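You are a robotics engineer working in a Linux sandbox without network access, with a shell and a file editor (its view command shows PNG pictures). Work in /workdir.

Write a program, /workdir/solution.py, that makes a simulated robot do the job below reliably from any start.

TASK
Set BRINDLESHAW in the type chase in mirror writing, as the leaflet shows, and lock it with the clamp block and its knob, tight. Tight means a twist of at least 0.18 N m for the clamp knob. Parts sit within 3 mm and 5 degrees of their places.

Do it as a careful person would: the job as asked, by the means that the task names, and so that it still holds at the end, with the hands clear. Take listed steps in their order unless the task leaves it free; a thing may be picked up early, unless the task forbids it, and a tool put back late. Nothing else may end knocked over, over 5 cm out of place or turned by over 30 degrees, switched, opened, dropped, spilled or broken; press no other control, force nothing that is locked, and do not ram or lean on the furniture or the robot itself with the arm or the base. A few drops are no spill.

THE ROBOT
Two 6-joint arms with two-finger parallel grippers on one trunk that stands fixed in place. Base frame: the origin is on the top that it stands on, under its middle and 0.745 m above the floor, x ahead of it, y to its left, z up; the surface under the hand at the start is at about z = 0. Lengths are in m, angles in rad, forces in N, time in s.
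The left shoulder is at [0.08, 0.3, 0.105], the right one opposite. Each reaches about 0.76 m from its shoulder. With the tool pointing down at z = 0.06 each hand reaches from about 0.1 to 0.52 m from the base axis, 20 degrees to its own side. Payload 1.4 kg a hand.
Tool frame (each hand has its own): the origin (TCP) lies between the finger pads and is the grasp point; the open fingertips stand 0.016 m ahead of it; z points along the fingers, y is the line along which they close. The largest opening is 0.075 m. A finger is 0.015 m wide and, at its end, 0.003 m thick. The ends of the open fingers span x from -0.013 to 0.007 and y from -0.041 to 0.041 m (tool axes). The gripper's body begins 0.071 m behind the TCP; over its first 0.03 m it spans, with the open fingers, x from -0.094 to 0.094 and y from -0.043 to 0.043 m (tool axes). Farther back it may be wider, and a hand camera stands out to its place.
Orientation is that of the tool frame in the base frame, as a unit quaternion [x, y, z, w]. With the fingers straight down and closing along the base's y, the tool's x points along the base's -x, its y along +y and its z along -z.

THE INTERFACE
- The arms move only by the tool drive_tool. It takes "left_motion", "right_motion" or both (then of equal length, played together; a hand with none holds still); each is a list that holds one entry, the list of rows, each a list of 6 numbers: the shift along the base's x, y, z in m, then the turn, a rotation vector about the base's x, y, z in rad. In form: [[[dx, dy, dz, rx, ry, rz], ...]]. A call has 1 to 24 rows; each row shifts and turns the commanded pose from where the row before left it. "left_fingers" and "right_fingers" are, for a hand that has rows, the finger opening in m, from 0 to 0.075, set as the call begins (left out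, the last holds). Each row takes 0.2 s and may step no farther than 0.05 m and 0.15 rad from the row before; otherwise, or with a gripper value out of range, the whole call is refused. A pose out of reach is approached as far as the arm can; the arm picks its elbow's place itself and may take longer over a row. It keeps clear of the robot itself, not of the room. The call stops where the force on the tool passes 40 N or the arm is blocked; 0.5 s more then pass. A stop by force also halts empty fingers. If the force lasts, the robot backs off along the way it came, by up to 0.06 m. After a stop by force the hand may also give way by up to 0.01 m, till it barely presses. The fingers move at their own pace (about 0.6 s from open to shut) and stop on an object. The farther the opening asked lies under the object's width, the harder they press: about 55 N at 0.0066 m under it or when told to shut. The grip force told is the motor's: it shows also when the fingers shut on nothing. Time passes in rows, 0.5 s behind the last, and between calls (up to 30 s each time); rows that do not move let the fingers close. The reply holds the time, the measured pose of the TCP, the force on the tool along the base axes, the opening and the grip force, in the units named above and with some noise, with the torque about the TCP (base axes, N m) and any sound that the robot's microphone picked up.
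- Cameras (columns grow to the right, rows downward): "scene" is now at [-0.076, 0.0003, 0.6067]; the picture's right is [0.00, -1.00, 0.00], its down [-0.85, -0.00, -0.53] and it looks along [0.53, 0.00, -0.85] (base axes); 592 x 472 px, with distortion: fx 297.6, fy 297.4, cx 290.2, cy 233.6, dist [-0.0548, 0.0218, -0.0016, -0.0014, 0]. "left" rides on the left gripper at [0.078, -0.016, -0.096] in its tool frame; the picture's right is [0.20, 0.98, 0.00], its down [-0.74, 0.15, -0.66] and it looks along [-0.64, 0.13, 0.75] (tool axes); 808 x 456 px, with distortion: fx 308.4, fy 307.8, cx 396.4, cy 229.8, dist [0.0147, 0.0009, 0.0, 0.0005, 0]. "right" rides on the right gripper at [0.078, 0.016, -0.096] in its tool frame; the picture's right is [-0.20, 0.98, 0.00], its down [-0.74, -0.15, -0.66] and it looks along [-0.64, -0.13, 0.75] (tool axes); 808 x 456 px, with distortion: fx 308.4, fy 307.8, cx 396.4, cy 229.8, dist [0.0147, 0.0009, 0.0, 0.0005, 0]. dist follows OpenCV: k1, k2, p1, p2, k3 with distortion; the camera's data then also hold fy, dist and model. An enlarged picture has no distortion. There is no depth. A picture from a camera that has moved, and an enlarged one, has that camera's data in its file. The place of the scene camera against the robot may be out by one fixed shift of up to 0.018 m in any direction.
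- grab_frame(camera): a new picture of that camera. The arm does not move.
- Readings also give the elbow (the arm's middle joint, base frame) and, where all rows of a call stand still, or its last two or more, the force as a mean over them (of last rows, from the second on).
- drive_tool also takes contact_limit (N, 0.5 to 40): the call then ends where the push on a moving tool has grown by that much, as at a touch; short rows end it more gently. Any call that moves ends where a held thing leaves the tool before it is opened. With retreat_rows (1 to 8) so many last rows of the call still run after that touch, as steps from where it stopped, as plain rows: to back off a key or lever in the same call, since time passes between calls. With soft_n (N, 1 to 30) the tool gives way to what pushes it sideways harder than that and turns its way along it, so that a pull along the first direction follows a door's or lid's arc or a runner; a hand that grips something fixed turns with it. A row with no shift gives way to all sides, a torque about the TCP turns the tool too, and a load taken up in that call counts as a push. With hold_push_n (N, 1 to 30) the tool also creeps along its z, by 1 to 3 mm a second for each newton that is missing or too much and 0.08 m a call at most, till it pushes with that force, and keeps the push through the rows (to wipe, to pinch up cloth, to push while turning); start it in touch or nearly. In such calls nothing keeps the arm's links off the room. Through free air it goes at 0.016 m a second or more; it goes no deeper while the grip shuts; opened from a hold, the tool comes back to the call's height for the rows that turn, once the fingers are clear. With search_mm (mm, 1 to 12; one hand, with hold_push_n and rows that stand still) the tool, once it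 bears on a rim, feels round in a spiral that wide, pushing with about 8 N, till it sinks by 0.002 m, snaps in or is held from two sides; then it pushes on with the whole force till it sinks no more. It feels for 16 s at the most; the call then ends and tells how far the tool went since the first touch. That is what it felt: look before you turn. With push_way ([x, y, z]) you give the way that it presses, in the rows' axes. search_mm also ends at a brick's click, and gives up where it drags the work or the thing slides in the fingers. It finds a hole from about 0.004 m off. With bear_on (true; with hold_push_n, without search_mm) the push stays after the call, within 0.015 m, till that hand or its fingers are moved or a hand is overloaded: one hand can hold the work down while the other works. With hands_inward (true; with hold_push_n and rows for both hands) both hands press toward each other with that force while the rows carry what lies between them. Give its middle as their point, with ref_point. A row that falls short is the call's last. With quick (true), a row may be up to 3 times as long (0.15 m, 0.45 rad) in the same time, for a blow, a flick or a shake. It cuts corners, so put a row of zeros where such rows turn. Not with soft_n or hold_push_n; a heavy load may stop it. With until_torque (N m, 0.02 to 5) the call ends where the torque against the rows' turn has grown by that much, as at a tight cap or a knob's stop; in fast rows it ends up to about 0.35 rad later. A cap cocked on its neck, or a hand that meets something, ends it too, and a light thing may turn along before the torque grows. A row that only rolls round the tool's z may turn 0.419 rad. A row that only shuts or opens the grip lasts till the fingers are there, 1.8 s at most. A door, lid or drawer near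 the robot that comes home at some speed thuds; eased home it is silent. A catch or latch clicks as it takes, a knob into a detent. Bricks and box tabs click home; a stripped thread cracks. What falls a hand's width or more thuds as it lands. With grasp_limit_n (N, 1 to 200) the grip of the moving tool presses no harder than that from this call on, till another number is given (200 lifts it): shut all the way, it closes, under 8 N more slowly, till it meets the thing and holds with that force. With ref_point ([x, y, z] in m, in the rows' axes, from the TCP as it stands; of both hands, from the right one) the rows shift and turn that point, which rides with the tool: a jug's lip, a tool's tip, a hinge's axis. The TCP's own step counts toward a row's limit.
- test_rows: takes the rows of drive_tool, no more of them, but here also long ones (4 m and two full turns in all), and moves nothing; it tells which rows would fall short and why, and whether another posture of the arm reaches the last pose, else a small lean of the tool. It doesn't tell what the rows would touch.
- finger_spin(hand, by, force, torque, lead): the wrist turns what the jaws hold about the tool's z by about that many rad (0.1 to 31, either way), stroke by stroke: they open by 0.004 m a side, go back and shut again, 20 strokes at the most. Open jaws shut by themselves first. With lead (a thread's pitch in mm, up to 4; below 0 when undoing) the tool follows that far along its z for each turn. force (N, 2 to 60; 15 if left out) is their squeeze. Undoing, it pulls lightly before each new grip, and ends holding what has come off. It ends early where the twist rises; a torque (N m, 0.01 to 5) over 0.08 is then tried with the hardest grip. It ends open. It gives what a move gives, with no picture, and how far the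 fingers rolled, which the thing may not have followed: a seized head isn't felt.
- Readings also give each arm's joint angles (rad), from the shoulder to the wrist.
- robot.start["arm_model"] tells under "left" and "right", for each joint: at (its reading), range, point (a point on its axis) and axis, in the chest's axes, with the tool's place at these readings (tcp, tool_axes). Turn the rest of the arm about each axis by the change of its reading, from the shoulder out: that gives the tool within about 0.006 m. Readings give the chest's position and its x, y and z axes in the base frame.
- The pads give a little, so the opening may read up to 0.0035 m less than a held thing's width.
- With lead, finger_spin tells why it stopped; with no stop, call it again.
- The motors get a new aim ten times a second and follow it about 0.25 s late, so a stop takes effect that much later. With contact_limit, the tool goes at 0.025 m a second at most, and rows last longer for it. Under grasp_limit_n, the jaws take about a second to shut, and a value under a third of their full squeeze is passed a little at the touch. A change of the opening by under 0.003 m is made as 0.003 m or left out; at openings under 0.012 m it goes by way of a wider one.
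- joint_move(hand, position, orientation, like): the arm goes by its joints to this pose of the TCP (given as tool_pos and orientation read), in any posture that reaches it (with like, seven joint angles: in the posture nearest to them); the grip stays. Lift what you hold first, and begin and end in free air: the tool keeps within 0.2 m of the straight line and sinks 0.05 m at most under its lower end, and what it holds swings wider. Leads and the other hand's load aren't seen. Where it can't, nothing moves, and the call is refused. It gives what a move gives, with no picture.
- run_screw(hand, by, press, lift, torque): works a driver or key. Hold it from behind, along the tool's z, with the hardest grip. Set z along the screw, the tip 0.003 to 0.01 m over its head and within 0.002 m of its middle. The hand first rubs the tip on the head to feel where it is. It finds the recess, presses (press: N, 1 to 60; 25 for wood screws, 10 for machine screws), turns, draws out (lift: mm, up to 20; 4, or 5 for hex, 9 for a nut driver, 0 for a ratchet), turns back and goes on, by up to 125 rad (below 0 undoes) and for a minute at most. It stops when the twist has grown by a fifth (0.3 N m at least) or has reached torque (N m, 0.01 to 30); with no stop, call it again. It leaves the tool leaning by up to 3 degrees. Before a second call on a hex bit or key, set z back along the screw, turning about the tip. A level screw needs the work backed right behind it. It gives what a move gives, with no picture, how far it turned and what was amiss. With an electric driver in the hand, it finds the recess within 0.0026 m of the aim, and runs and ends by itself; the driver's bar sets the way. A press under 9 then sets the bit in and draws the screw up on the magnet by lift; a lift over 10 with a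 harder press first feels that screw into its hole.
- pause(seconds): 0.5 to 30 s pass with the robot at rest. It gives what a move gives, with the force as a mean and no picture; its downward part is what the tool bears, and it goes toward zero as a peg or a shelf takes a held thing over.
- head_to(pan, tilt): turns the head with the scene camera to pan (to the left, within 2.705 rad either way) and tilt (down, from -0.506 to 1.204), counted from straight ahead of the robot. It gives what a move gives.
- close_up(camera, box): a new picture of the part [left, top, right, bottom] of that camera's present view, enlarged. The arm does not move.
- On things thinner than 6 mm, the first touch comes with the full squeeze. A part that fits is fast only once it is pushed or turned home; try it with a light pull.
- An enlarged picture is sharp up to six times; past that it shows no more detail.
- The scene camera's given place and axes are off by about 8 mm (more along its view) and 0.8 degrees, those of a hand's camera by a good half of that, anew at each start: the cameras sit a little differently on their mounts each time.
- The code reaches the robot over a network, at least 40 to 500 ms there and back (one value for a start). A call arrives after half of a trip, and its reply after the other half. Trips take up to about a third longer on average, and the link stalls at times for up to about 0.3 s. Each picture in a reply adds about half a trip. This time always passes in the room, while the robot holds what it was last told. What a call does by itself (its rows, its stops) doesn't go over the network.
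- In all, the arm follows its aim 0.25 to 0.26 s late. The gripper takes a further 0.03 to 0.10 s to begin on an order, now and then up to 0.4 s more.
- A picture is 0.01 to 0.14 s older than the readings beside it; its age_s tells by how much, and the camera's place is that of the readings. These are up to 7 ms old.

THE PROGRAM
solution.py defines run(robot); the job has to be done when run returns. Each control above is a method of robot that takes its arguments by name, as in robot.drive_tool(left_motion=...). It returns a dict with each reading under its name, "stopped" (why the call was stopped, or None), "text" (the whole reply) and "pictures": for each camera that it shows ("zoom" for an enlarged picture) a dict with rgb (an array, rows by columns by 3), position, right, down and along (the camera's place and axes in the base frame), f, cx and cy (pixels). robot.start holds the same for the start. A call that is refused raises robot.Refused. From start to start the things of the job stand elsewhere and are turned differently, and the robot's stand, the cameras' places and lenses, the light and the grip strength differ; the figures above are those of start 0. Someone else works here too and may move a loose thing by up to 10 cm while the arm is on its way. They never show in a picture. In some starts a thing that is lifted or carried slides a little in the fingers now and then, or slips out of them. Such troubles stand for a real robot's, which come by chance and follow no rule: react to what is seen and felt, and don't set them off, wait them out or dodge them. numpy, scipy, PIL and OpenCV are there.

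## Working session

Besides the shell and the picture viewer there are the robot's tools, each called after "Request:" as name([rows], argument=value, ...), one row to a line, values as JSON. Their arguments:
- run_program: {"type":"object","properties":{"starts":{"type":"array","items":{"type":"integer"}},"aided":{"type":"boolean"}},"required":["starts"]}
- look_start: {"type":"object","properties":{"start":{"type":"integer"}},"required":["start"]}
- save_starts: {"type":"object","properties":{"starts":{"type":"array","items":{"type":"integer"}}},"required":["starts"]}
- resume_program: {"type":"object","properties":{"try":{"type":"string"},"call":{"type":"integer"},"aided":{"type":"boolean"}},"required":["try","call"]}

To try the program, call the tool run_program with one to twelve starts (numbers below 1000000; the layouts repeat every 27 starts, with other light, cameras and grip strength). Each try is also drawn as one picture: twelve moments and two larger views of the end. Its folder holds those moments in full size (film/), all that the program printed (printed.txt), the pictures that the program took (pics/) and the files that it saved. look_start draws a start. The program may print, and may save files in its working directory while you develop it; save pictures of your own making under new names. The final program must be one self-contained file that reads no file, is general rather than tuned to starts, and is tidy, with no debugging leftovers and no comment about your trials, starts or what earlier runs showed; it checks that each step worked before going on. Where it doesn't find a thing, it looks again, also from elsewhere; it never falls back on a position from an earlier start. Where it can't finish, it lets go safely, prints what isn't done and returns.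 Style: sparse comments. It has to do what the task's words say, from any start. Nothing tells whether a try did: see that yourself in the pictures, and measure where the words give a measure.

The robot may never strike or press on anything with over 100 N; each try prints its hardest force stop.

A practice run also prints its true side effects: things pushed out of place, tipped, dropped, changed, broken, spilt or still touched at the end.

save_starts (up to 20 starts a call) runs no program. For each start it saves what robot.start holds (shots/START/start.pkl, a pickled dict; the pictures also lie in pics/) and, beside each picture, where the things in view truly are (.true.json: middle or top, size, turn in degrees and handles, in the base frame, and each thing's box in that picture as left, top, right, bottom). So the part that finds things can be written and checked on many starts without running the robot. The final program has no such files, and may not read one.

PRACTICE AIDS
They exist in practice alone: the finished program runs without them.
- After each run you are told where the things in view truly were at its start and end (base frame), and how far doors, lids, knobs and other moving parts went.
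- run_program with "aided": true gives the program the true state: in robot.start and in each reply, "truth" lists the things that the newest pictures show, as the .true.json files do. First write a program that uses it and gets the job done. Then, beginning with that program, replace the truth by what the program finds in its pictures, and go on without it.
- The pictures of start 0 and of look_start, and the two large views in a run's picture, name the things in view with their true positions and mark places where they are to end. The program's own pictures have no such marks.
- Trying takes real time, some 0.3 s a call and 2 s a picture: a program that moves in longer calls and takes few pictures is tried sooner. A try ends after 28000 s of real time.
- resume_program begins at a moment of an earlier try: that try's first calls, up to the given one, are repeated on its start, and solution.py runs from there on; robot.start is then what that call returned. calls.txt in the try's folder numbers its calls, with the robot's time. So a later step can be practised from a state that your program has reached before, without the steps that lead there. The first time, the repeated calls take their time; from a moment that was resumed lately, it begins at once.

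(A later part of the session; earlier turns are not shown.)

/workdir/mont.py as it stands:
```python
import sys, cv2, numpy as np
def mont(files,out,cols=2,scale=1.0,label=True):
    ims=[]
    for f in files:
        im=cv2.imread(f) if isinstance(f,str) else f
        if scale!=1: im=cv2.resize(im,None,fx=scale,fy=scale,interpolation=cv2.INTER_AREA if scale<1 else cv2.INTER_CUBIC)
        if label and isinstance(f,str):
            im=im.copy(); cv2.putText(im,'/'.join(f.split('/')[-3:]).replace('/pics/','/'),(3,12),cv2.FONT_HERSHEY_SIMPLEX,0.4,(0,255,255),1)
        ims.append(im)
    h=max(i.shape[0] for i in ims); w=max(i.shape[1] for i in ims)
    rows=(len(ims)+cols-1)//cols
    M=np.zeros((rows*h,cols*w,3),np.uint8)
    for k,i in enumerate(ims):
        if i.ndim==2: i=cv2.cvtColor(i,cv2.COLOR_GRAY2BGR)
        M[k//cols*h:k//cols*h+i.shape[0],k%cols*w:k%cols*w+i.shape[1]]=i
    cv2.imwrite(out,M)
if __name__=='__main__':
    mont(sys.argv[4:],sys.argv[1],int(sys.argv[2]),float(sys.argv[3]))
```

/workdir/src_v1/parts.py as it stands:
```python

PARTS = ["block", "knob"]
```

```bash
cd /workdir; cat src/plan.py src/devlog.py src/parts.py
```

```text
GRIP_LOW = 11.9 * MM
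CARRY = 0.054
FINGER_SIDE = np.vstack([np.linspace(a, b, 25) for a, b in (((7, 0, -8), (7, 0, 16)), ((7, 0, 16), (-5.3, 0, 16)),
                                                             ((-5.3, 0, 16), (-25, 0, -8)))]) * MM
# Turn about the part's z, lean about the closing line, and how little that way of holding is liked.
SETTING_GRIPS = ((0, 0, 0), (0, -0.18, 0.1), (0, 0.2, 0.3), (0, -0.35, 0.3), (math.pi, -0.35, 0.6), (math.pi, -0.2, 1.2))
KNOB_LEANS = (0, -0.3, 0.3)
MOVING_GRIPS = tuple((turn, lean, 0.3 + abs(lean)) for turn in np.arange(4) * math.pi / 2 for lean in (0, -0.35, 0.3))


def finger_reach(t, top):
    """The fingers' lowest point in a part's frame, and from where to where along x they reach below top."""
    p = apply(t, FINGER_SIDE)
    low = p[p[:, 2] < max(top, p[:, 2].min() + MM)]
    return p[:, 2].min(), low[:, 0].min(), low[:, 0].max()


@lru_cache(None)
def grasp(name, turn, lean, setting):
    """The tool in a part's frame. For setting, the fingers keep clear of the part's neighbour in the row."""
    t = pose(r=rot((0, 0, turn * setting)) @ rot((math.pi, 0, 0)) @ rot((0, lean, 0)))
    low = KNOB_NECK if name == "knob" else GRIP_LOW if setting else 9 * MM
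    t[2, 3] = low - finger_reach(t, 0)[0]
    _, back, front = finger_reach(t, min(size_of(name)[2], SHOULDER))
    if name != "knob" or lean:
        t[0, 3] = -(back + front) / 2
    if name != "knob" and setting:
        t[0, 3] = min(t[0, 3], size_of(name)[0] / 2 - front - 1.3 * MM)
    return t if setting else pose(r=(0, 0, turn)) @ t


def grips(name, setting):
    if name == "knob":
        table = [(turn, lean, abs(lean)) for turn in np.arange(12) * math.pi / 6 for lean in KNOB_LEANS]
    else:
        table = SETTING_GRIPS if setting else [g for g in MOVING_GRIPS if name != "block" or abs(math.sin(g[0])) < 0.5]
    return [(grasp(name, turn, lean, setting), cost) for turn, lean, cost in table]


def width_in(name, g):
    return 2 * KNOB_R if name == "knob" else np.abs(g[:2, 1]) @ size_of(name)[:2]


def carried(t):
    return lift(CARRY - t[2, 3]) @ t


def perch(hand, heading, radius=0.2, z=0.155):
    a = SIDE[hand] * heading
    return pose((0.06 + radius * math.cos(a), 0.3 * SIDE[hand] + radius * math.sin(a), z),
                rot((0, 0, a)) @ rot((0, math.pi, 0)))


class Planner(Sight):
    """Chooses grips, places and ways that the arms can take without touching anything."""
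    MARGIN = 0.012

    def other(self, arm):
        return self.arms[arm is self.arms[0]]

    def fixtures(self):
        return MAST + (card_solids(self.world["card"]) if "card" in self.world else [])

    def clearance(self, arm, q, opening, solids):
        own = arm.solids(q, opening)
        return min(distance(points_of(own[1:]), solids), distance(points_of(own[6:]), own[:3]) + 0.004)

    def rest(self, arm):
        """Joints at which an arm is out of the other's way."""
        choices = [arm.joints(perch(arm.name, heading)) for heading in (0.9, 1.3, 0.5, 0.1)]
        return next((q for q in choices if self.clearance(arm, q, 0.04, self.fixtures()) > 0.03), choices[-1])

    def strain(self, arm, t):
        """How near a tool pose takes an arm to its limits: 0 with room to spare, None beyond them."""
        q = arm.joints(t)
        room = min((q - Q_LOW).min(), (Q_HIGH - q).min(), (q[2] - 0.45) / 2)
        return None if room < 0.06 else max(0.25 - room, 0) * 4 + max(0.8 - q[2], 0) * 5

    def effort(self, arm, t, g, solids, opening):
        """The cost of holding a part at t by the grip g and of lifting it from there, or None if it cannot be done."""
        tools = [t @ g, carried(t) @ g]
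        strains = [self.strain(arm, tool) for tool in tools]
        if None in strains:
            return None
        room = min(self.clearance(arm, arm.joints(tool), opening, solids) for tool in tools)
        return None if room < self.MARGIN - 0.004 else max(strains) + 40 * max(0.03 - room, 0)

    def surroundings(self, arm):
        other = self.other(arm)
        return self.fixtures() + other.solids(self.rest(other), 0.04)

    def crowding(self, arm, name, g):
        """A cost for open fingers that would come down on or near other things."""
        w = self.world
        fingers = points_of(arm.solids(arm.joints(w[name] @ g), width_in(name, g) + 0.016)[-2:])
        near = [s for other, t in w.things().items() if other != name for s in solids_of(other, t)]
        return 1000 * max(0.003 - distance(fingers, near), 0)

    def ways_to_hold(self, name, t, setting):
        """(cost, arm, grip) for all that can take a part at t, the cheapest first."""
        found = []
        for arm in self.arms:
            solids = self.surroundings(arm)
            for g, cost in grips(name, setting):
                effort = self.effort(arm, t, g, solids, width_in(name, g) + 0.016)
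                if effort is not None:
                    found.append((cost + effort, arm, g))
        return sorted(found, key=lambda way: way[0])

    def arc(self, arm, at, g):
        """(cost, first, last): the headings between which an arm can best turn the knob at a place, clockwise."""
        solids, step, best = self.surroundings(arm), math.pi / 18, None
        efforts = [self.effort(arm, pose(at, (0, 0, -k * step)), g, solids, 0.045) for k in range(36)]
        for k in range(36):
            span = list(takewhile(lambda effort: effort is not None, (efforts[(k + j) % 36] for j in range(14))))
            for n in range(4, len(span) + 1):
                way = max(span[:n]) + 2.5 / (n - 1), -k * step, -(k + n - 1) * step
                best = min(best or way, way)
        return best

    def spots(self, name, near):
        """Free places on the top, the nearest to a point first."""
        things = self.world.things()
        known = [t[:2, 3] for t in things.values()] + [(0.06, 0.3), (0.06, -0.3)] + [xy for xy, _ in self.clutter]
        hull = cv2.convexHull(np.float32(known))
        solids = [s for other, t in things.items() if other != name for s in solids_of(other, t)]
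        solids += MAST + [(pose((0.06, y, 0)), (-0.06, -0.11, 0), (0.06, 0.11, 0.1)) for y in (-0.3, 0.3)]
        grid = np.stack(np.meshgrid(np.arange(-0.1, 0.5, 0.02), np.arange(-0.6, 0.61, 0.02)), -1).reshape(-1, 2)
        room = 0.03 + size_of(name)[0] / 2
        for xy in grid[np.argsort(np.linalg.norm(grid - near, axis=1))]:
            if (cv2.pointPolygonTest(hull, tuple(map(float, xy)), True) > 0.01
                    and distance(np.array([(*xy, 0.01)]), solids) > room
                    and all(np.linalg.norm(xy - at) > radius + room - 0.012 for at, radius in self.clutter)):
                yield xy

    def relay(self, name, arm, g, onward, near):
        """(cost, pose) of a place where an arm can put a part down for one of the onward ways to take it up."""
        solids = {a: self.surroundings(a) for a in self.arms}
        opening, best = width_in(name, g) + 0.016, None
        for count, xy in enumerate(self.spots(name, near)):
            for yaw in np.arange(12) * math.pi / 6:
                t = pose((*xy, 0), (0, 0, yaw))
                if self.strain(arm, t @ g) is None:
                    continue
                for cost, taker, h in onward:
                    if self.strain(taker, t @ h) is None or best and cost > best[0]:
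                        continue
                    efforts = self.effort(arm, t, g, solids[arm], opening), self.effort(taker, t, h, solids[taker], opening)
                    if None not in efforts:
                        total = cost + sum(efforts) + np.linalg.norm(xy - near)
                        best = min(best or (total, t), (total, t), key=lambda b: b[0])
            if best and (best[0] < onward[0][0] + 0.35 or count > 30):
                break
        return best

    def path(self, arm, a, b):
        """Joint steps from a to b on which the tool does not sag."""
        ends = [forward(arm.name, q + arm.error) for q in (a, b)]
        steps = []
        for s in np.linspace(0, 1, int(np.abs(b - a).max() / 0.07) + 2)[1:]:
            q = a + s * (b - a)
            t = forward(arm.name, q + arm.error)
            level = inverse(arm.name, lift(max(ends[0][2, 3] + s * (ends[1] - ends[0])[2, 3] - t[2, 3], 0)) @ t)
            if np.abs(level - arm.error - q).max() < 0.5:
                q = np.clip(level - arm.error, np.minimum(Q_LOW + 0.02, q), np.maximum(Q_HIGH - 0.02, q))
            steps.append(q)
        return steps

    def route(self, arm, goal):
        """Joint steps to the goal: straight if that is free, otherwise by two trees that grow from both ends."""
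        solids = self.fixtures() + self.other(arm).solids()
        opening = max(arm.opening, 0.045)
        need = min(0.025, *(self.clearance(arm, q, opening, solids) - 0.002 for q in (arm.q, goal)))

        def free_steps(a, b):
            return list(takewhile(lambda q: self.clearance(arm, q, opening, solids) > need, self.path(arm, a, b)))

        def joined(a, b):
            return len(free_steps(a, b)) == len(self.path(arm, a, b))
        rng, ways = np.random.default_rng(0), [[[arm.q]], [[goal]]]
        stops = [arm.q, goal] if joined(arm.q, goal) else None
        for k in range(300):
            if stops:
                break
            q = inverse(arm.name, perch(arm.name, 0, rng.uniform(0.12, 0.33), rng.uniform(0.075, 0.16)))
            q[0] = rng.uniform(min(arm.q[0], goal[0]) - 0.6, max(arm.q[0], goal[0]) + 0.6)
            q[5] = rng.uniform(-1.9, 1.9)
            if (q < Q_LOW + 0.06).any() or (q > Q_HIGH - 0.06).any():
                continue
            ends = []
            for tree in ways[::1 - 2 * (k % 2)]:
                way = min(tree, key=lambda way: np.linalg.norm((way[-1] - q) * (1, 1, 1, 1, 1, 0.4)))
                steps = free_steps(way[-1], q)
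                if not steps:
                    break
                tree.append(way + steps[-1:])
                ends.append(tree[-1])
                if len(ends) == 2 and np.abs(steps[-1] - q).max() < 1e-3:
                    first, second = ends[::1 - 2 * (k % 2)]
                    stops = first + second[-2::-1]
                q = steps[-1]
        if not stops:
            raise Trouble(f"no free way for the {arm.name} arm")
        steps, k = [], 0
        while k < len(stops) - 1:
            j = next(j for j in range(len(stops) - 1, k, -1) if j == k + 1 or joined(stops[k], stops[j]))
            steps, k = steps + self.path(arm, stops[k], stops[j]), j
        note("route", arm.name, len(stops) - 2, len(steps), round(need, 3))
        return steps


import pickle as _pickle, time as _time
np.set_printoptions(precision=4, suppress=True, linewidth=170)


class _Logged:
    """Development only: records every call and reply."""
    def __init__(self, robot):
        self._r = robot
        self.start = robot.start
        self.Refused = robot.Refused
        self._f = open("log.pkl", "wb")
        self.n = 0
        self.truth = {}
        self._put("start", {}, robot.start)

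    def _put(self, name, args, r):
        for t in r.get("truth") or []:
            self.truth[t["name"]] = t
        lite = {k: v for k, v in r.items() if k != "pictures"}
        lite["pictures"] = {c: {k: v for k, v in p.items() if k != "rgb"} for c, p in (r.get("pictures") or {}).items()}
        _pickle.dump((self.n, name, args, lite), self._f)
        self._f.flush()

    def note(self, tag, **kw):
        _pickle.dump((self.n, "note", dict(tag=tag, **kw), {}), self._f)
        self._f.flush()

    def __getattr__(self, name):
        fn = getattr(self._r, name)
        def call(**kw):
            r = fn(**kw)
            self.n += 1
            self._put(name, kw, r)
            return r
        return call


_run = run


def run(robot):
    t0 = _time.time()
    lg = _Logged(robot)
    globals()["LOG"] = lg
    try:
        _run(lg)
    except Exception as e:
        import traceback
        traceback.print_exc(file=_notes)
        _notes.flush()
        print("CRASH", repr(e)[:200])
    finally:
        print("real seconds", round(_time.time() - t0), "cpu", round(_time.process_time()), "calls", lg.n, "troubles at", _troubles)


U = np.array([1e3, 1e3, 1e3, 57.3, 57.3, 57.3])
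_notes = open("notes.txt", "w")


_troubles = []


def note(*a):
    if a[0] == "TROUBLE":
        _troubles.append(LOG.n)
    print(LOG.n, *[np.array2string(np.asarray(v), precision=1, floatmode="fixed") if isinstance(v, (np.ndarray, list)) else v for v in a], file=_notes, flush=True)


def show(tag, views, model, t):
    for k, v in enumerate(views):
        im = np.ascontiguousarray(v.rgb[:, :, ::-1].astype(np.uint8))
        if v.hidden is not None:
            cv2.drawContours(im, cv2.findContours((v.hidden > 0.5).astype(np.uint8), cv2.RETR_LIST, cv2.CHAIN_APPROX_SIMPLE)[0], -1, (255, 0, 255), 1)
        e = model(apply(inv(t), v.eye[:3, 3]))
        for u in v.project(apply(t, e[:, :3])):
            if abs(u).max() < 3000:
                cv2.circle(im, tuple(np.round(u * 8).astype(int).tolist()), 10, (0, 255, 0), -1, cv2.LINE_AA, 3)
        cv2.imwrite(f"fit_{LOG.n:04d}_{tag}_{k}.jpg", im)


def _short(n):
    n = n.split()
    return n[1].upper() if n[0] == "letter" else n[0] if n[-1] == "tray" else {"leaflet": "card"}.get(n[-1], n[-1])


def true_pose(name):
    for n, t in LOG.truth.items():
        if _short(n) == name:
            return pose((*t["centre"][:2], t["foot_top_z"][0]), (0, 0, math.radians(t["yaw"])))


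def check(camera, name, w):
    t = true_pose(name)
    if t is not None:
        d = difference(t, w[name], np.zeros(3)) * U
        note("   truth", name, d[[0, 1, 2, 5]], "WRONG" if np.abs(d[:2]).max() > 45 or (abs(d[5]) > 10 and name != "knob") else "")

PARTS = [*WORD, "block", "knob"]
```

```bash
cd /workdir; ls runs/016_start5 | head -20; awk '$1>=150 && $1<=200' runs/016_start5/notes.txt | cut -c1-170
```

```text
calls.txt
film
film.png
fit_0005_card_0.jpg
fit_0006_chase_0.jpg
fit_0006_chase_1.jpg
fit_0007_block_0.jpg
fit_0007_block_1.jpg
fit_0008_knob_0.jpg
fit_0008_knob_1.jpg
fit_0009_B_0.jpg
fit_0009_C_0.jpg
fit_0009_D_0.jpg
fit_0009_L_0.jpg
fit_0009_N_0.jpg
fit_0009_S_0.jpg
fit_0010_R_0.jpg
fit_0013_card_0.jpg
fit_0014_knob_0.jpg
fit_0014_knob_1.jpg
153 follow chase 0.64 426 [-0.8 -1.1  0.4 -0.4 -0.1  0.2]
153    truth chase [-7.7 14.3  0.6 -0.7] 
153 SET R 0.61 83 [-1.4  0.0  1.0  0.0  0.2  0.5]
153 direct I left 0.31 [3.1 0.0 0.0]
153 route left 0 22 0.025
155 verify left I 0.85 91 [-0.5  0.1  0.2 -0.3  0.5 -2.5]
155    truth I [ 2.5 21.3  0.1 -0.3] 
156 settle [0.5 1.7 2.2] [ 5.3  7.3 -0.3  5.6  6.1  8.0]
157 settle [0.7 0.7 1.0] [ 1.6 -1.9  6.2 -3.0  3.2  3.2]
158 follow I 0.72 91 [ 0.2  0.8  0.1 -0.3  0.3 -0.2]
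158    truth I [ 2.5 21.5  0.1 -0.4] 
159 settle [ 0.3 -0.1  0.8] [ 1.0  3.5 -1.5  2.2  4.2  2.7]
160 follow I 0.72 91 [ 0.3 -0.0 -0.0 -0.3  0.2 -0.1]
160    truth I [ 2.5 21.6  0.1 -0.4] 
161 at grasp [-1.5  0.6 -0.2 -0.0 -0.2 -0.3]
162 gripped 0.0197 52.8
164 held I 0.78 64 [-0.7 -0.1  0.5 -0.2  0.4 -0.0]
164 grip low, front 11.4 2.2
164 route left 0 23 0.025
167 follow chase 0.76 396 [-0.1 -1.2  0.4 -0.7  0.4  0.0]
167    truth chase [-7.5 14.2  0.7 -0.7] 
168 held I 0.75 64 [ 0.3  0.1  0.3  0.1 -0.2 -0.2]
169 settle [-0.9  0.9 -1.1] [-3.0  1.3 -5.4  1.8 -1.9 -5.7]
170 settle [-0.4  0.5 -1.0] [-2.7 -5.5  1.3 -3.0 -2.8 -3.6]
171 held I 0.76 54 [-0.7 -0.2  0.2 -0.7  2.1  0.2]
172 follow chase 0.69 321 [ 0.7  0.6  0.0 -0.3  0.0  0.2]
172    truth chase [-7.3 14.2  0.7 -0.7] 
172 IN CHASE [-7.5 -1.8 14.1 -1.1  2.4  0.2] [1.6 0.0 1.0]
173 settle [-0.4 -0.1 -1.0] [-1.8 -4.5 -0.2  0.6 -0.4 -3.5]
174 held I 0.77 52 [-0.2 -0.1  0.1 -0.3  0.6  0.3]
175 follow chase 0.67 298 [-0.1 -0.0 -0.3 -0.4  0.0  0.1]
175    truth chase [-7.3 14.3  0.7 -0.7] 
175 IN CHASE [-5.7 -0.4 14.3 -0.4  0.7  0.3] [2.5 0.5 0.2]
176 slide 5.3 1.5 [0.5 1.9] [-0.7 -1.1  0.2]
177 slide -0.6 2.3 [-0.2  1.3] [0.8 0.1 0.0]
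179 held I 0.62 26 [-0.1  0.1 -0.2  0.0 -0.1  0.0]
180 follow chase 0.58 289 [ 0.3  0.2 -0.1 -0.4 -0.1 -0.0]
180 TROUBLE the chase is not under the hand
181 grip low, front 10.5 2.0
181 route left 0 1 0.025
184 follow chase 0.75 387 [-1.1 -0.6 -0.1 -0.5  0.2  0.4]
184    truth chase [-7.2 14.3  0.7 -0.7] 
185 held I 0.72 64 [ 0.9  0.1 -0.2  0.7 -2.5 -0.4]
186 settle [ 0.7  1.0 -0.7] [ 2.5 -1.7 -0.6 -1.2 -2.1  0.0]
187 settle [0.3 0.1 1.0] [ 1.0  0.2  4.3 -5.0 -0.0  2.0]
188 held I 0.73 63 [-0.1 -0.0 -0.4 -0.2 -0.5  0.0]
189 follow chase 0.71 318 [ 0.8  0.6 -0.1 -0.2 -0.0 -0.1]
189    truth chase [-7.2 14.3  0.7 -0.7] 
189 IN CHASE [-7.0 -0.4 15.6 -0.2 -0.4  0.1] [0.0 0.8 0.9]
190 slide 5.7 1.5 [-0.2  1.9] [1.2 0.3 1.2]
191 slide -1.5 2.3 [0.1 1.4] [ 1.0  1.5 -1.2]
192 slide -0.4 -1.8 [0.7 1.5] [ 0.3 -1.7 -0.9]
194 held I 0.68 26 [-0.1  0.9 -0.2  0.1 -0.2  0.2]
195 follow chase 0.57 300 [-0.1  0.4 -0.1 -0.4  0.1  0.2]
195 TROUBLE the chase is not under the hand
196 grip low, front 11.7 1.9
196 route left 0 1 0.025
199 follow chase 0.59 412 [-0.6 -0.2  0.7  0.1  0.2  0.0]
```

```bash
cd /workdir; awk '$1>=130 && $1<=180' runs/016_start9/notes.txt | cut -c1-170
```

```text
132 follow chase 0.74 462 [-0.3 -0.6  0.2 -0.4  0.3 -0.0]
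132    truth chase [-0.1  8.7 -0.7  0.3] 
132 SET R 0.58 59 [-1.4  0.3  0.2 -0.1  0.4 -0.0]
132 direct I right 0.1 [ 3.1 -0.0 -0.3]
132 route right 0 18 0.025
134 verify right H 0.71 123 [ 0.5 -0.5  1.6 -0.4  0.1 -0.8]
134 verify right I 0.8 91 [ 1.0 -0.5  1.5 -0.6 -0.1 -0.7]
134    truth H [-2.6  8.0 -0.9 -0.1] 
134    truth I [-2.6  7.7 -2.6  0.2] 
135 settle [0.1 1.9 1.5] [-2.9 -2.1  5.6 -1.6 -3.7 -0.4]
136 settle [1.1 0.4 0.2] [ 2.6 -1.7  1.7  0.3 -0.6 -1.0]
137 follow I 0.76 89 [-0.8 -0.9  2.1 -0.3  0.2 -0.1]
137    truth I [-2.6  7.7 -2.5  0.2] 
138 settle [ 0.1 -0.3 -0.4] [ 2.2 -5.6  3.4 -5.3  3.4  3.7]
139 follow I 0.75 89 [-0.3 -0.6  0.8 -0.2  0.1 -0.0]
139    truth I [-2.5  7.7 -2.5  0.2] 
140 settle [0.3 0.1 1.2] [ 1.2  4.4 -3.1  2.6  0.8  3.5]
141 follow I 0.75 89 [-0.2 -0.3  0.6 -0.2  0.1 -0.0]
141    truth I [-2.5  7.7 -2.5  0.2] 
142 at grasp [-0.5  0.7 -0.5 -0.2  0.2  0.3]
143 gripped 0.0197 50.7
145 held I 0.75 65 [-1.1  0.1  1.6 -0.1  0.9 -0.4]
145 grip low, front 11.1 0.7
145 route right 0 19 0.025
148 follow chase 0.79 486 [ 1.5 -0.4 -2.0 -0.5  0.2 -0.3]
148    truth chase [-0.2  8.6 -1.0  0.3] 
149 held I 0.79 66 [ 0.3 -0.1  0.2 -0.3 -0.1  0.1]
150 settle [-0.2  0.3 -0.2] [ 0.2  0.0  0.6 -0.7  4.2  1.6]
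151 held I 0.83 50 [-0.3  0.1 -0.3  0.3  0.0 -0.0]
152 follow chase 0.79 355 [-1.6 -0.6 -0.5 -0.2  0.3  0.2]
152    truth chase [-0.2  8.6 -1.0  0.3] 
152 IN CHASE [-5.4  0.2 15.1  0.2  0.1 -0.2] [0.3 0.1 0.9]
153 slide 5.2 1.5 [-0.5 -0.7] [-0.5 -0.6  0.9]
154 slide 0.3 2.3 [ 0.5 -0.9] [ 3.0  2.6 -0.1]
156 held I 0.82 19 [0.0 0.1 0.0 0.1 0.0 0.1]
156 held I 0.82 19 [ 0.2  0.0  0.2  0.1 -0.0  0.1]
156 TROUBLE I is not seen in the hand
157 grip low, front 11.1 0.6
157 route right 0 1 0.025
160 follow chase 0.81 478 [-0.1 -0.6 -0.9 -0.2  0.1  0.1]
160    truth chase [-0.2  8.6 -1.0  0.3] 
161 held I 0.8 66 [ 0.3 -0.1  0.2 -0.1 -0.0  0.0]
162 settle [ 0.1  1.4 -0.7] [-4.9 -2.1  1.3  2.9 -5.0 -8.0]
163 settle [0.3 0.6 0.3] [-1.2 -2.9  6.2 -4.4 -0.6 -2.0]
164 held I 0.83 52 [-0.3  0.1 -0.3  0.2  0.1 -0.1]
165 follow chase 0.79 365 [-0.5 -0.3 -0.7 -0.2  0.1  0.1]
165    truth chase [-0.2  8.6 -1.0  0.3] 
165 IN CHASE [-6.5  0.6 15.8  0.2 -0.0 -0.2] [-0.2 -0.4 -0.4]
166 slide 6.0 1.5 [0.0 0.5] [1.6 0.4 1.6]
167 slide 0.2 2.3 [ 0.5 -1.0] [2.7 2.5 0.4]
169 held I 0.85 19 [ 0.0  0.0  0.0 -0.0  0.1  0.1]
169 held I 0.85 19 [0.1 0.0 0.1 0.0 0.1 0.1]
169 TROUBLE I is not seen in the hand
170 grip low, front 11.2 0.5
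170 route right 0 1 0.025
173 follow chase 0.79 464 [ 0.1 -0.4 -0.7 -0.2  0.0 -0.1]
173    truth chase [-0.2  8.6 -1.0  0.3] 
174 held I 0.79 66 [ 0.5 -0.1  0.4 -0.1 -0.1 -0.1]
175 settle [-0.1  0.4  1.4] [-2.0  2.1  3.4 -4.3 -2.1  2.4]
176 held I 0.83 52 [-0.4  0.1 -0.3  0.2  0.2  0.0]
177 follow chase 0.78 367 [-0.4 -0.2 -0.4 -0.1  0.3  0.0]
177    truth chase [-0.2  8.6 -1.0  0.3] 
177 IN CHASE [-6.5  0.2 16.6  0.3 -0.0  0.3] [-0.2  0.3  0.4]
178 slide 6.1 1.5 [-0.2  0.5] [ 0.8 -0.3 -0.2]
179 slide -0.3 2.3 [0.2 0.1] [ 2.8  1.1 -0.3]
```

```bash
cd /workdir; ls runs/016_start5/fit_0180* runs/016_start5/fit_0179* runs/016_start9/fit_0156*; python3 mont.py v/a.png 2 1.0 runs/016_start5/fit_0180_chase_0.jpg runs/016_start5/fit_0180_chase_1.jpg runs/016_start5/fit_0179_I_0.jpg runs/016_start9/fit_0156_I_0.jpg
```

```text
runs/016_start5/fit_0179_I_0.jpg
runs/016_start5/fit_0180_chase_0.jpg
runs/016_start5/fit_0180_chase_1.jpg
runs/016_start9/fit_0156_I_0.jpg
```

View /workdir/v/a.png

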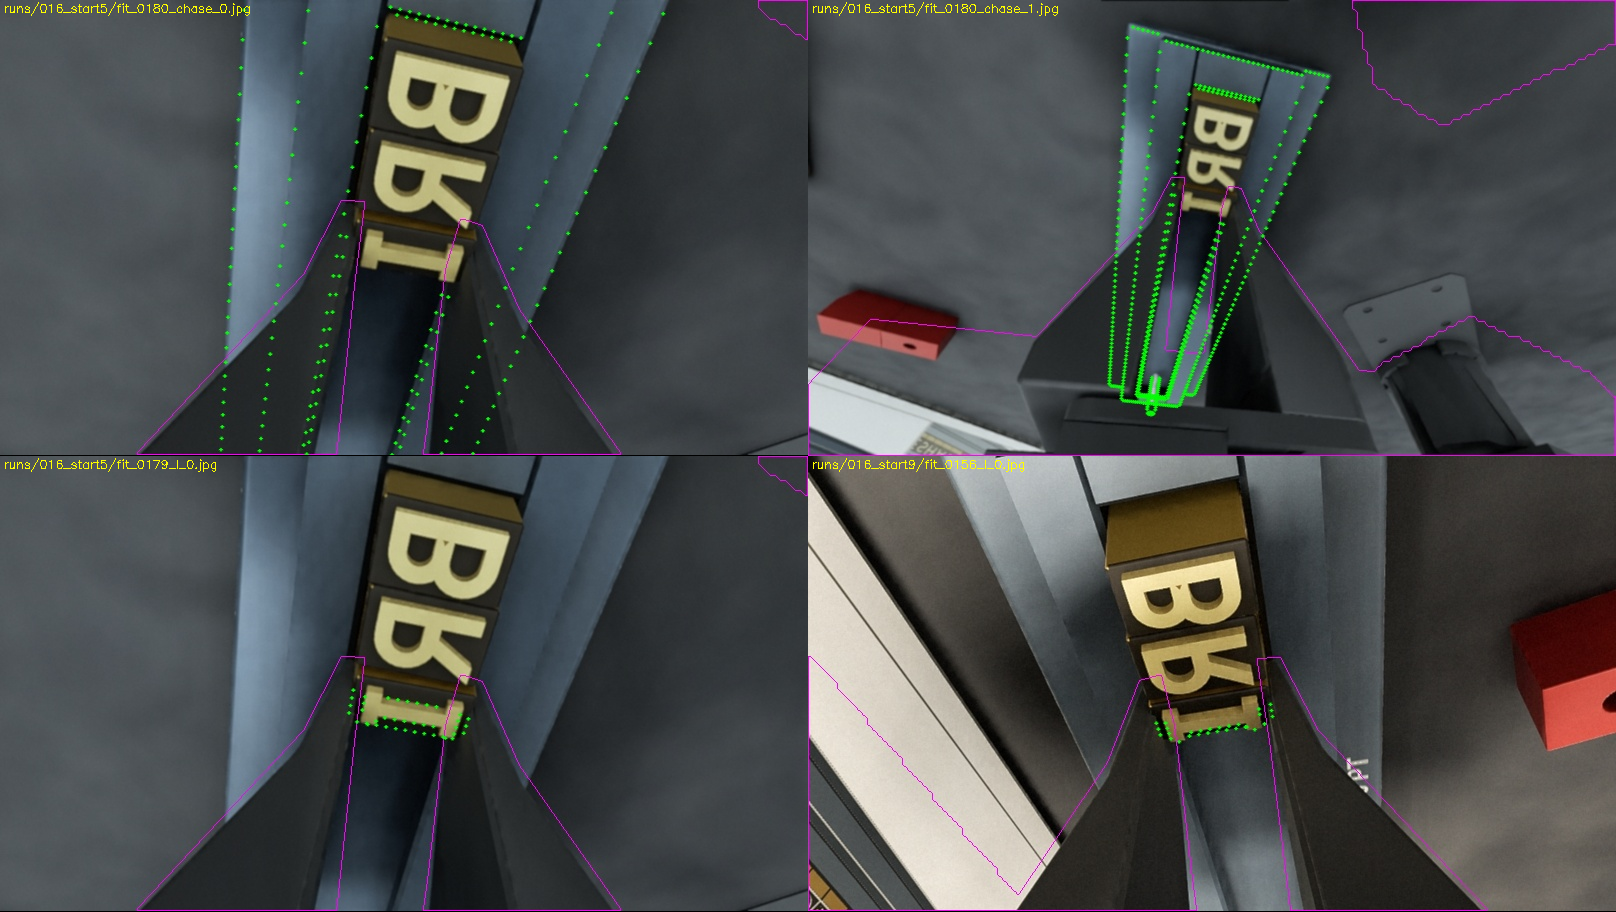

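```bash
cd /workdir; cat > an23.py <<'E'
import sys,glob,re,numpy as np
for d in sorted(glob.glob(sys.argv[1]+'*'),key=lambda s:int(s.split('start')[1])):
    out={}
    for l in open(d+'/notes.txt'):
        p=l.split()
        if len(p)>4 and p[1] in('follow','held'):
            k=p[1]+' '+(p[2] if len(p[2])>1 else 'let')
            out.setdefault(k,[]).append(float(p[3]))
    print(d[-8:],' | '.join(f"{k}: {min(v):.2f} {np.percentile(v,10):.2f} {np.median(v):.2f}" for k,v in sorted(out.items())))
E
python3 an23.py runs/016_; grep -H "TROUBLE\|STOPPED\|MOVED\|WRONG" runs/016_start*/notes.txt | sed 's/runs.016_//; s/.notes.txt//' | cut -c1-150
```

```text
6_start0 follow block: 0.77 0.82 0.87 | follow chase: 0.74 0.79 0.86 | follow knob: 0.90 0.91 0.92 | follow let: 0.63 0.65 0.72 | held block: 0.69 0.69 0.70 | held knob: 0.88 0.88 0.88 | held let: 0.47 0.51 0.66
6_start1 follow block: 0.62 0.66 0.79 | follow chase: 0.63 0.67 0.75 | follow knob: 0.64 0.79 0.86 | follow let: 0.61 0.65 0.73 | held block: 0.68 0.71 0.75 | held knob: 0.67 0.74 0.75 | held let: 0.53 0.59 0.70
6_start2 follow chase: 0.79 0.82 0.84 | follow let: 0.52 0.67 0.72 | held let: 0.59 0.63 0.69
6_start3 follow block: 0.82 0.82 0.83 | follow chase: 0.65 0.70 0.78 | follow knob: 0.82 0.83 0.88 | follow let: 0.62 0.63 0.72 | held block: 0.70 0.70 0.73 | held knob: 0.66 0.69 0.78 | held let: 0.53 0.58 0.67
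6_start4 follow block: 0.85 0.85 0.86 | follow chase: 0.68 0.74 0.79 | follow knob: 0.87 0.88 0.90 | follow let: 0.65 0.67 0.70 | held block: 0.71 0.72 0.76 | held knob: 0.68 0.70 0.82 | held let: 0.55 0.61 0.70
6_start5 follow chase: 0.57 0.59 0.69 | follow let: 0.71 0.71 0.72 | held let: 0.46 0.61 0.72
6_start6 follow block: 0.65 0.67 0.76 | follow chase: 0.62 0.68 0.74 | follow let: 0.68 0.69 0.73 | held block: 0.71 0.71 0.73 | held let: 0.55 0.64 0.71
6_start7 follow block: 0.76 0.78 0.81 | follow chase: 0.69 0.77 0.83 | follow knob: 0.94 0.95 0.96 | follow let: 0.66 0.68 0.77 | held block: 0.69 0.69 0.70 | held knob: 0.92 0.93 0.96 | held let: 0.52 0.62 0.69
6_start8 follow block: 0.72 0.81 0.89 | follow chase: 0.68 0.75 0.79 | follow knob: 0.94 0.95 0.96 | follow let: 0.63 0.65 0.72 | held block: 0.67 0.68 0.78 | held knob: 0.65 0.70 0.86 | held let: 0.55 0.59 0.69
6_start9 follow chase: 0.73 0.73 0.79 | follow let: 0.72 0.72 0.75 | held let: 0.59 0.71 0.80
_start11 follow block: 0.80 0.82 0.88 | follow chase: 0.66 0.74 0.81 | follow knob: 0.89 0.92 0.93 | follow let: 0.60 0.62 0.67 | held block: 0.72 0.72 0.73 | held knob: 0.87 0.87 0.87 | held let: 0.49 0.60 0.71
_start12 follow block: 0.59 0.65 0.87 | follow chase: 0.64 0.72 0.78 | follow knob: 0.90 0.92 0.92 | follow let: 0.57 0.64 0.73 | held block: 0.74 0.74 0.76 | held knob: 0.88 0.88 0.90 | held let: 0.61 0.66 0.74
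start0:112 TROUBLE R is not seen in the hand
start0:116 TROUBLE R is not seen in the hand
start0:398 TROUBLE H is not seen in the hand
start0:402 TROUBLE H is not seen in the hand
start0:406 TROUBLE H is not seen in the hand
start0:496 TROUBLE W is not where it was
start0:542 TROUBLE W is not where it was
start0:714 TROUBLE not found: W
start0:909 STOPPED stopped in row 3 (left hand): the torque grew by the amount asked; the commanded pose is now the measured one [ 112.2 -165.4   76.0
start1:160 TROUBLE I is not seen in the hand
start1:172 TROUBLE I is not where it was
start1:795 TROUBLE knob does not come to rest over its place
start1:812 STOPPED stopped in row 3 (right hand): the torque grew by the amount asked; the commanded pose is now the measured one [ 106.8   58.4  -47.
start1:817 STOPPED stopped in row 6 (right hand): the torque grew by the amount asked; the commanded pose is now the measured one [  87.7   76.4  -69.
start1:830 STOPPED stopped in row 9 (right hand): the torque grew by the amount asked; the commanded pose is now the measured one [  67.8   93.7  -87.
start1:843 STOPPED stopped in row 8 (right hand): the torque grew by the amount asked; the commanded pose is now the measured one [  74.8   91.4  -84.
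start1:856 STOPPED stopped in row 7 (right hand): the torque grew by the amount asked; the commanded pose is now the measured one [  80.8   69.5  -72.
start1:882 STOPPED stopped in row 11 (right hand): the torque grew by the amount asked; the commanded pose is now the measured one [  57.7  100.0  -95
start1:900 STOPPED stopped in row 4 (right hand): the torque grew by the amount asked; the commanded pose is now the measured one [  86.2   48.9  -46.
start1:913 STOPPED stopped in row 10 (right hand): the torque grew by the amount asked; the commanded pose is now the measured one [  65.5   94.6  -88
start1:926 STOPPED stopped in row 10 (right hand): the torque grew by the amount asked; the commanded pose is now the measured one [  58.8  107.4  -99
start1:944 STOPPED stopped in row 4 (right hand): the torque grew by the amount asked; the commanded pose is now the measured one [  90.4   60.7  -56.
start1:957 STOPPED stopped in row 9 (right hand): the torque grew by the amount asked; the commanded pose is now the measured one [  64.2   98.8  -92.
start1:970 STOPPED stopped in row 13 (right hand): the torque grew by the amount asked; the commanded pose is now the measured one [  44.7  102.1  -97
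start1:984 STOPPED stopped in row 7 (right hand): the torque grew by the amount asked; the commanded pose is now the measured one [  82.8   88.5  -78.
start1:1001 STOPPED stopped in row 4 (right hand): the torque grew by the amount asked; the commanded pose is now the measured one [  90.6   59.1  -54
start1:1019 STOPPED stopped in row 4 (right hand): the torque grew by the amount asked; the commanded pose is now the measured one [  95.9   45.7  -41
start1:1032 STOPPED stopped in row 9 (right hand): the torque grew by the amount asked; the commanded pose is now the measured one [  67.0   94.9  -87
start1:1049 STOPPED stopped in row 6 (right hand): the torque grew by the amount asked; the commanded pose is now the measured one [  86.2   77.9  -69
start1:1063 STOPPED stopped in row 4 (right hand): the torque grew by the amount asked; the commanded pose is now the measured one [  98.5   51.4  -45
start11:33 MOVED 41 R
start11:265 TROUBLE D is not seen in the hand
start11:270 TROUBLE D is not seen in the hand
start11:653 STOPPED stopped in row 9 (right hand): the torque grew by the amount asked; the commanded pose is now the measured one [-148.2 -233.8  178
start11:732 STOPPED stopped in row 12 (right hand): the torque grew by the amount asked; the commanded pose is now the measured one [ -79.6 -198.1  14
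start12:31 MOVED 360994 L
start12:31    truth L [-687.5   29.7   -0.1  149.2] WRONG
start12:48 MOVED 544960 L
start12:122 TROUBLE R is not where it was
start12:153 TROUBLE R is not under the hand
start12:777 STOPPED stopped in row 8 (left hand): the torque grew by the amount asked; the commanded pose is now the measured one [  38.0    5.0  -35.
start12:817 STOPPED stopped in row 4 (left hand): the torque grew by the amount asked; the commanded pose is now the measured one [ 106.2  119.8  -80.
start2:48 MOVED 48 H
start2:48 MOVED 58 R
start2:68 TROUBLE B is not where it was
start2:186 STOPPED stopped in row 10 (left hand): the held thing left the tool; the commanded pose is now the measured one [  89.1  -30.5   37.2  -26.
start2:186 TROUBLE stopped in row 10 (left hand): the held thing left the tool; the commanded pose is now the measured one
start2:501 TROUBLE S is not where it was
start2:709 TROUBLE W is not under the hand
start2:715 TROUBLE W is not under the hand
start2:723 TROUBLE W is not where it was
start2:749 TROUBLE W is not under the hand
start2:757 TROUBLE W is not where it was
start3:193 TROUBLE N is not seen in the hand
start3:681 STOPPED stopped in row 16 (right hand): the torque grew by the amount asked; the commanded pose is now the measured one [ -12.3 -166.4  151
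start3:707 STOPPED stopped in row 4 (right hand): the torque grew by the amount asked; the commanded pose is now the measured one [-191.5 -231.7  238.
start4:590 STOPPED stopped in row 4 (right hand): the torque grew by the amount asked; the commanded pose is now the measured one [  48.5   22.1  -29.
start4:680 STOPPED stopped in row 7 (right hand): the torque grew by the amount asked; the commanded pose is now the measured one [  38.3   58.0  -91.
start5:57 MOVED 103 D
start5:57 MOVED 117 L
start5:57 MOVED 88 S
start5:57 MOVED 123 B
start5:57 MOVED 114 N
start5:57 MOVED 117 C
start5:180 TROUBLE the chase is not under the hand
start5:195 TROUBLE the chase is not under the hand
start5:212 TROUBLE the chase is not under the hand
start5:225 TROUBLE the chase is not under the hand
start5:238 TROUBLE I is not seen in the hand
start5:252 TROUBLE the chase is not under the hand
start6:640 TROUBLE not found: knob
start6:753 TROUBLE not found: knob
start6:867 TROUBLE not found: knob
start6:983 TROUBLE not found: knob
start6:1093 TROUBLE not found: knob
start6:1203 TROUBLE not found: knob
start7:34 MOVED 98973 L
start7:34    truth L [-599.8   86.6    0.1 -165.6] WRONG
start7:304 TROUBLE L is not where it was
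start7:568 STOPPED stopped in row 4 (left hand): the torque grew by the amount asked; the commanded pose is now the measured one [   91.7   182.8  -12
start7:573 STOPPED stopped in row 13 (left hand): the torque grew by the amount asked; the commanded pose is now the measured one [  42.1   31.4  -31.
start7:603 STOPPED stopped in row 6 (left hand): the torque grew by the amount asked; the commanded pose is now the measured one [ 102.9  136.6  -99.9
start7:620 STOPPED stopped in row 9 (left hand): the torque grew by the amount asked; the commanded pose is now the measured one [  85.1   79.9  -64.0
start7:634 STOPPED stopped in row 12 (left hand): the torque grew by the amount asked; the commanded pose is now the measured one [  32.0   23.5  -25.
start7:651 STOPPED stopped in row 5 (left hand): the torque grew by the amount asked; the commanded pose is now the measured one [ 108.3  156.0 -110.6
start7:664 STOPPED stopped in row 7 (left hand): the torque grew by the amount asked; the commanded pose is now the measured one [  95.4  126.9  -93.8
start7:688 STOPPED stopped in row 7 (left hand): the torque grew by the amount asked; the commanded pose is now the measured one [  94.6  112.4  -83.6
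start7:706 STOPPED stopped in row 6 (left hand): the torque grew by the amount asked; the commanded pose is now the measured one [  97.6  129.2  -97.7
start7:729 STOPPED stopped in row 9 (left hand): the torque grew by the amount asked; the commanded pose is now the measured one [  72.9   68.2  -56.6
start7:747 STOPPED stopped in row 8 (left hand): the torque grew by the amount asked; the commanded pose is now the measured one [  84.3   93.6  -72.3
start7:764 STOPPED stopped in row 7 (left hand): the torque grew by the amount asked; the commanded pose is now the measured one [  98.8  118.8  -90.5
start7:786 STOPPED stopped in row 5 (left hand): the torque grew by the amount asked; the commanded pose is now the measured one [ 103.3  158.8 -110.9
start7:804 STOPPED stopped in row 5 (left hand): the torque grew by the amount asked; the commanded pose is now the measured one [ 104.4  164.9 -119.3
start7:821 STOPPED stopped in row 5 (left hand): the torque grew by the amount asked; the commanded pose is now the measured one [ 102.2  153.7 -104.0
start7:836 STOPPED stopped in row 8 (left hand): the torque grew by the amount asked; the commanded pose is now the measured one [  86.8   89.7  -68.6
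start7:854 STOPPED stopped in row 6 (left hand): the torque grew by the amount asked; the commanded pose is now the measured one [ 103.6  134.3  -99.8
start7:871 STOPPED stopped in row 12 (left hand): the torque grew by the amount asked; the commanded pose is now the measured one [  50.1   43.0  -36.
start7:904 STOPPED stopped in row 13 (left hand): the held thing left the tool; the commanded pose is now the measured one [ 13.1   3.3   1.7  53.2 -6
start8:18 MOVED 42 card
start8:19    truth L [-602.9 -257.8    0.0 -173.7] WRONG
start8:49 MOVED 50655 L
start8:65 MOVED 55 card
start8:608 STOPPED stopped in row 17 (right hand): the torque grew by the amount asked; the commanded pose is now the measured one [  -9.2 -119.9  151
start9:156 TROUBLE I is not seen in the hand
start9:169 TROUBLE I is not seen in the hand
start9:185 TROUBLE I is not seen in the hand
start9:197 TROUBLE I is not seen in the hand
start9:210 TROUBLE I is not seen in the hand
start9:222 TROUBLE I is not seen in the hand
```

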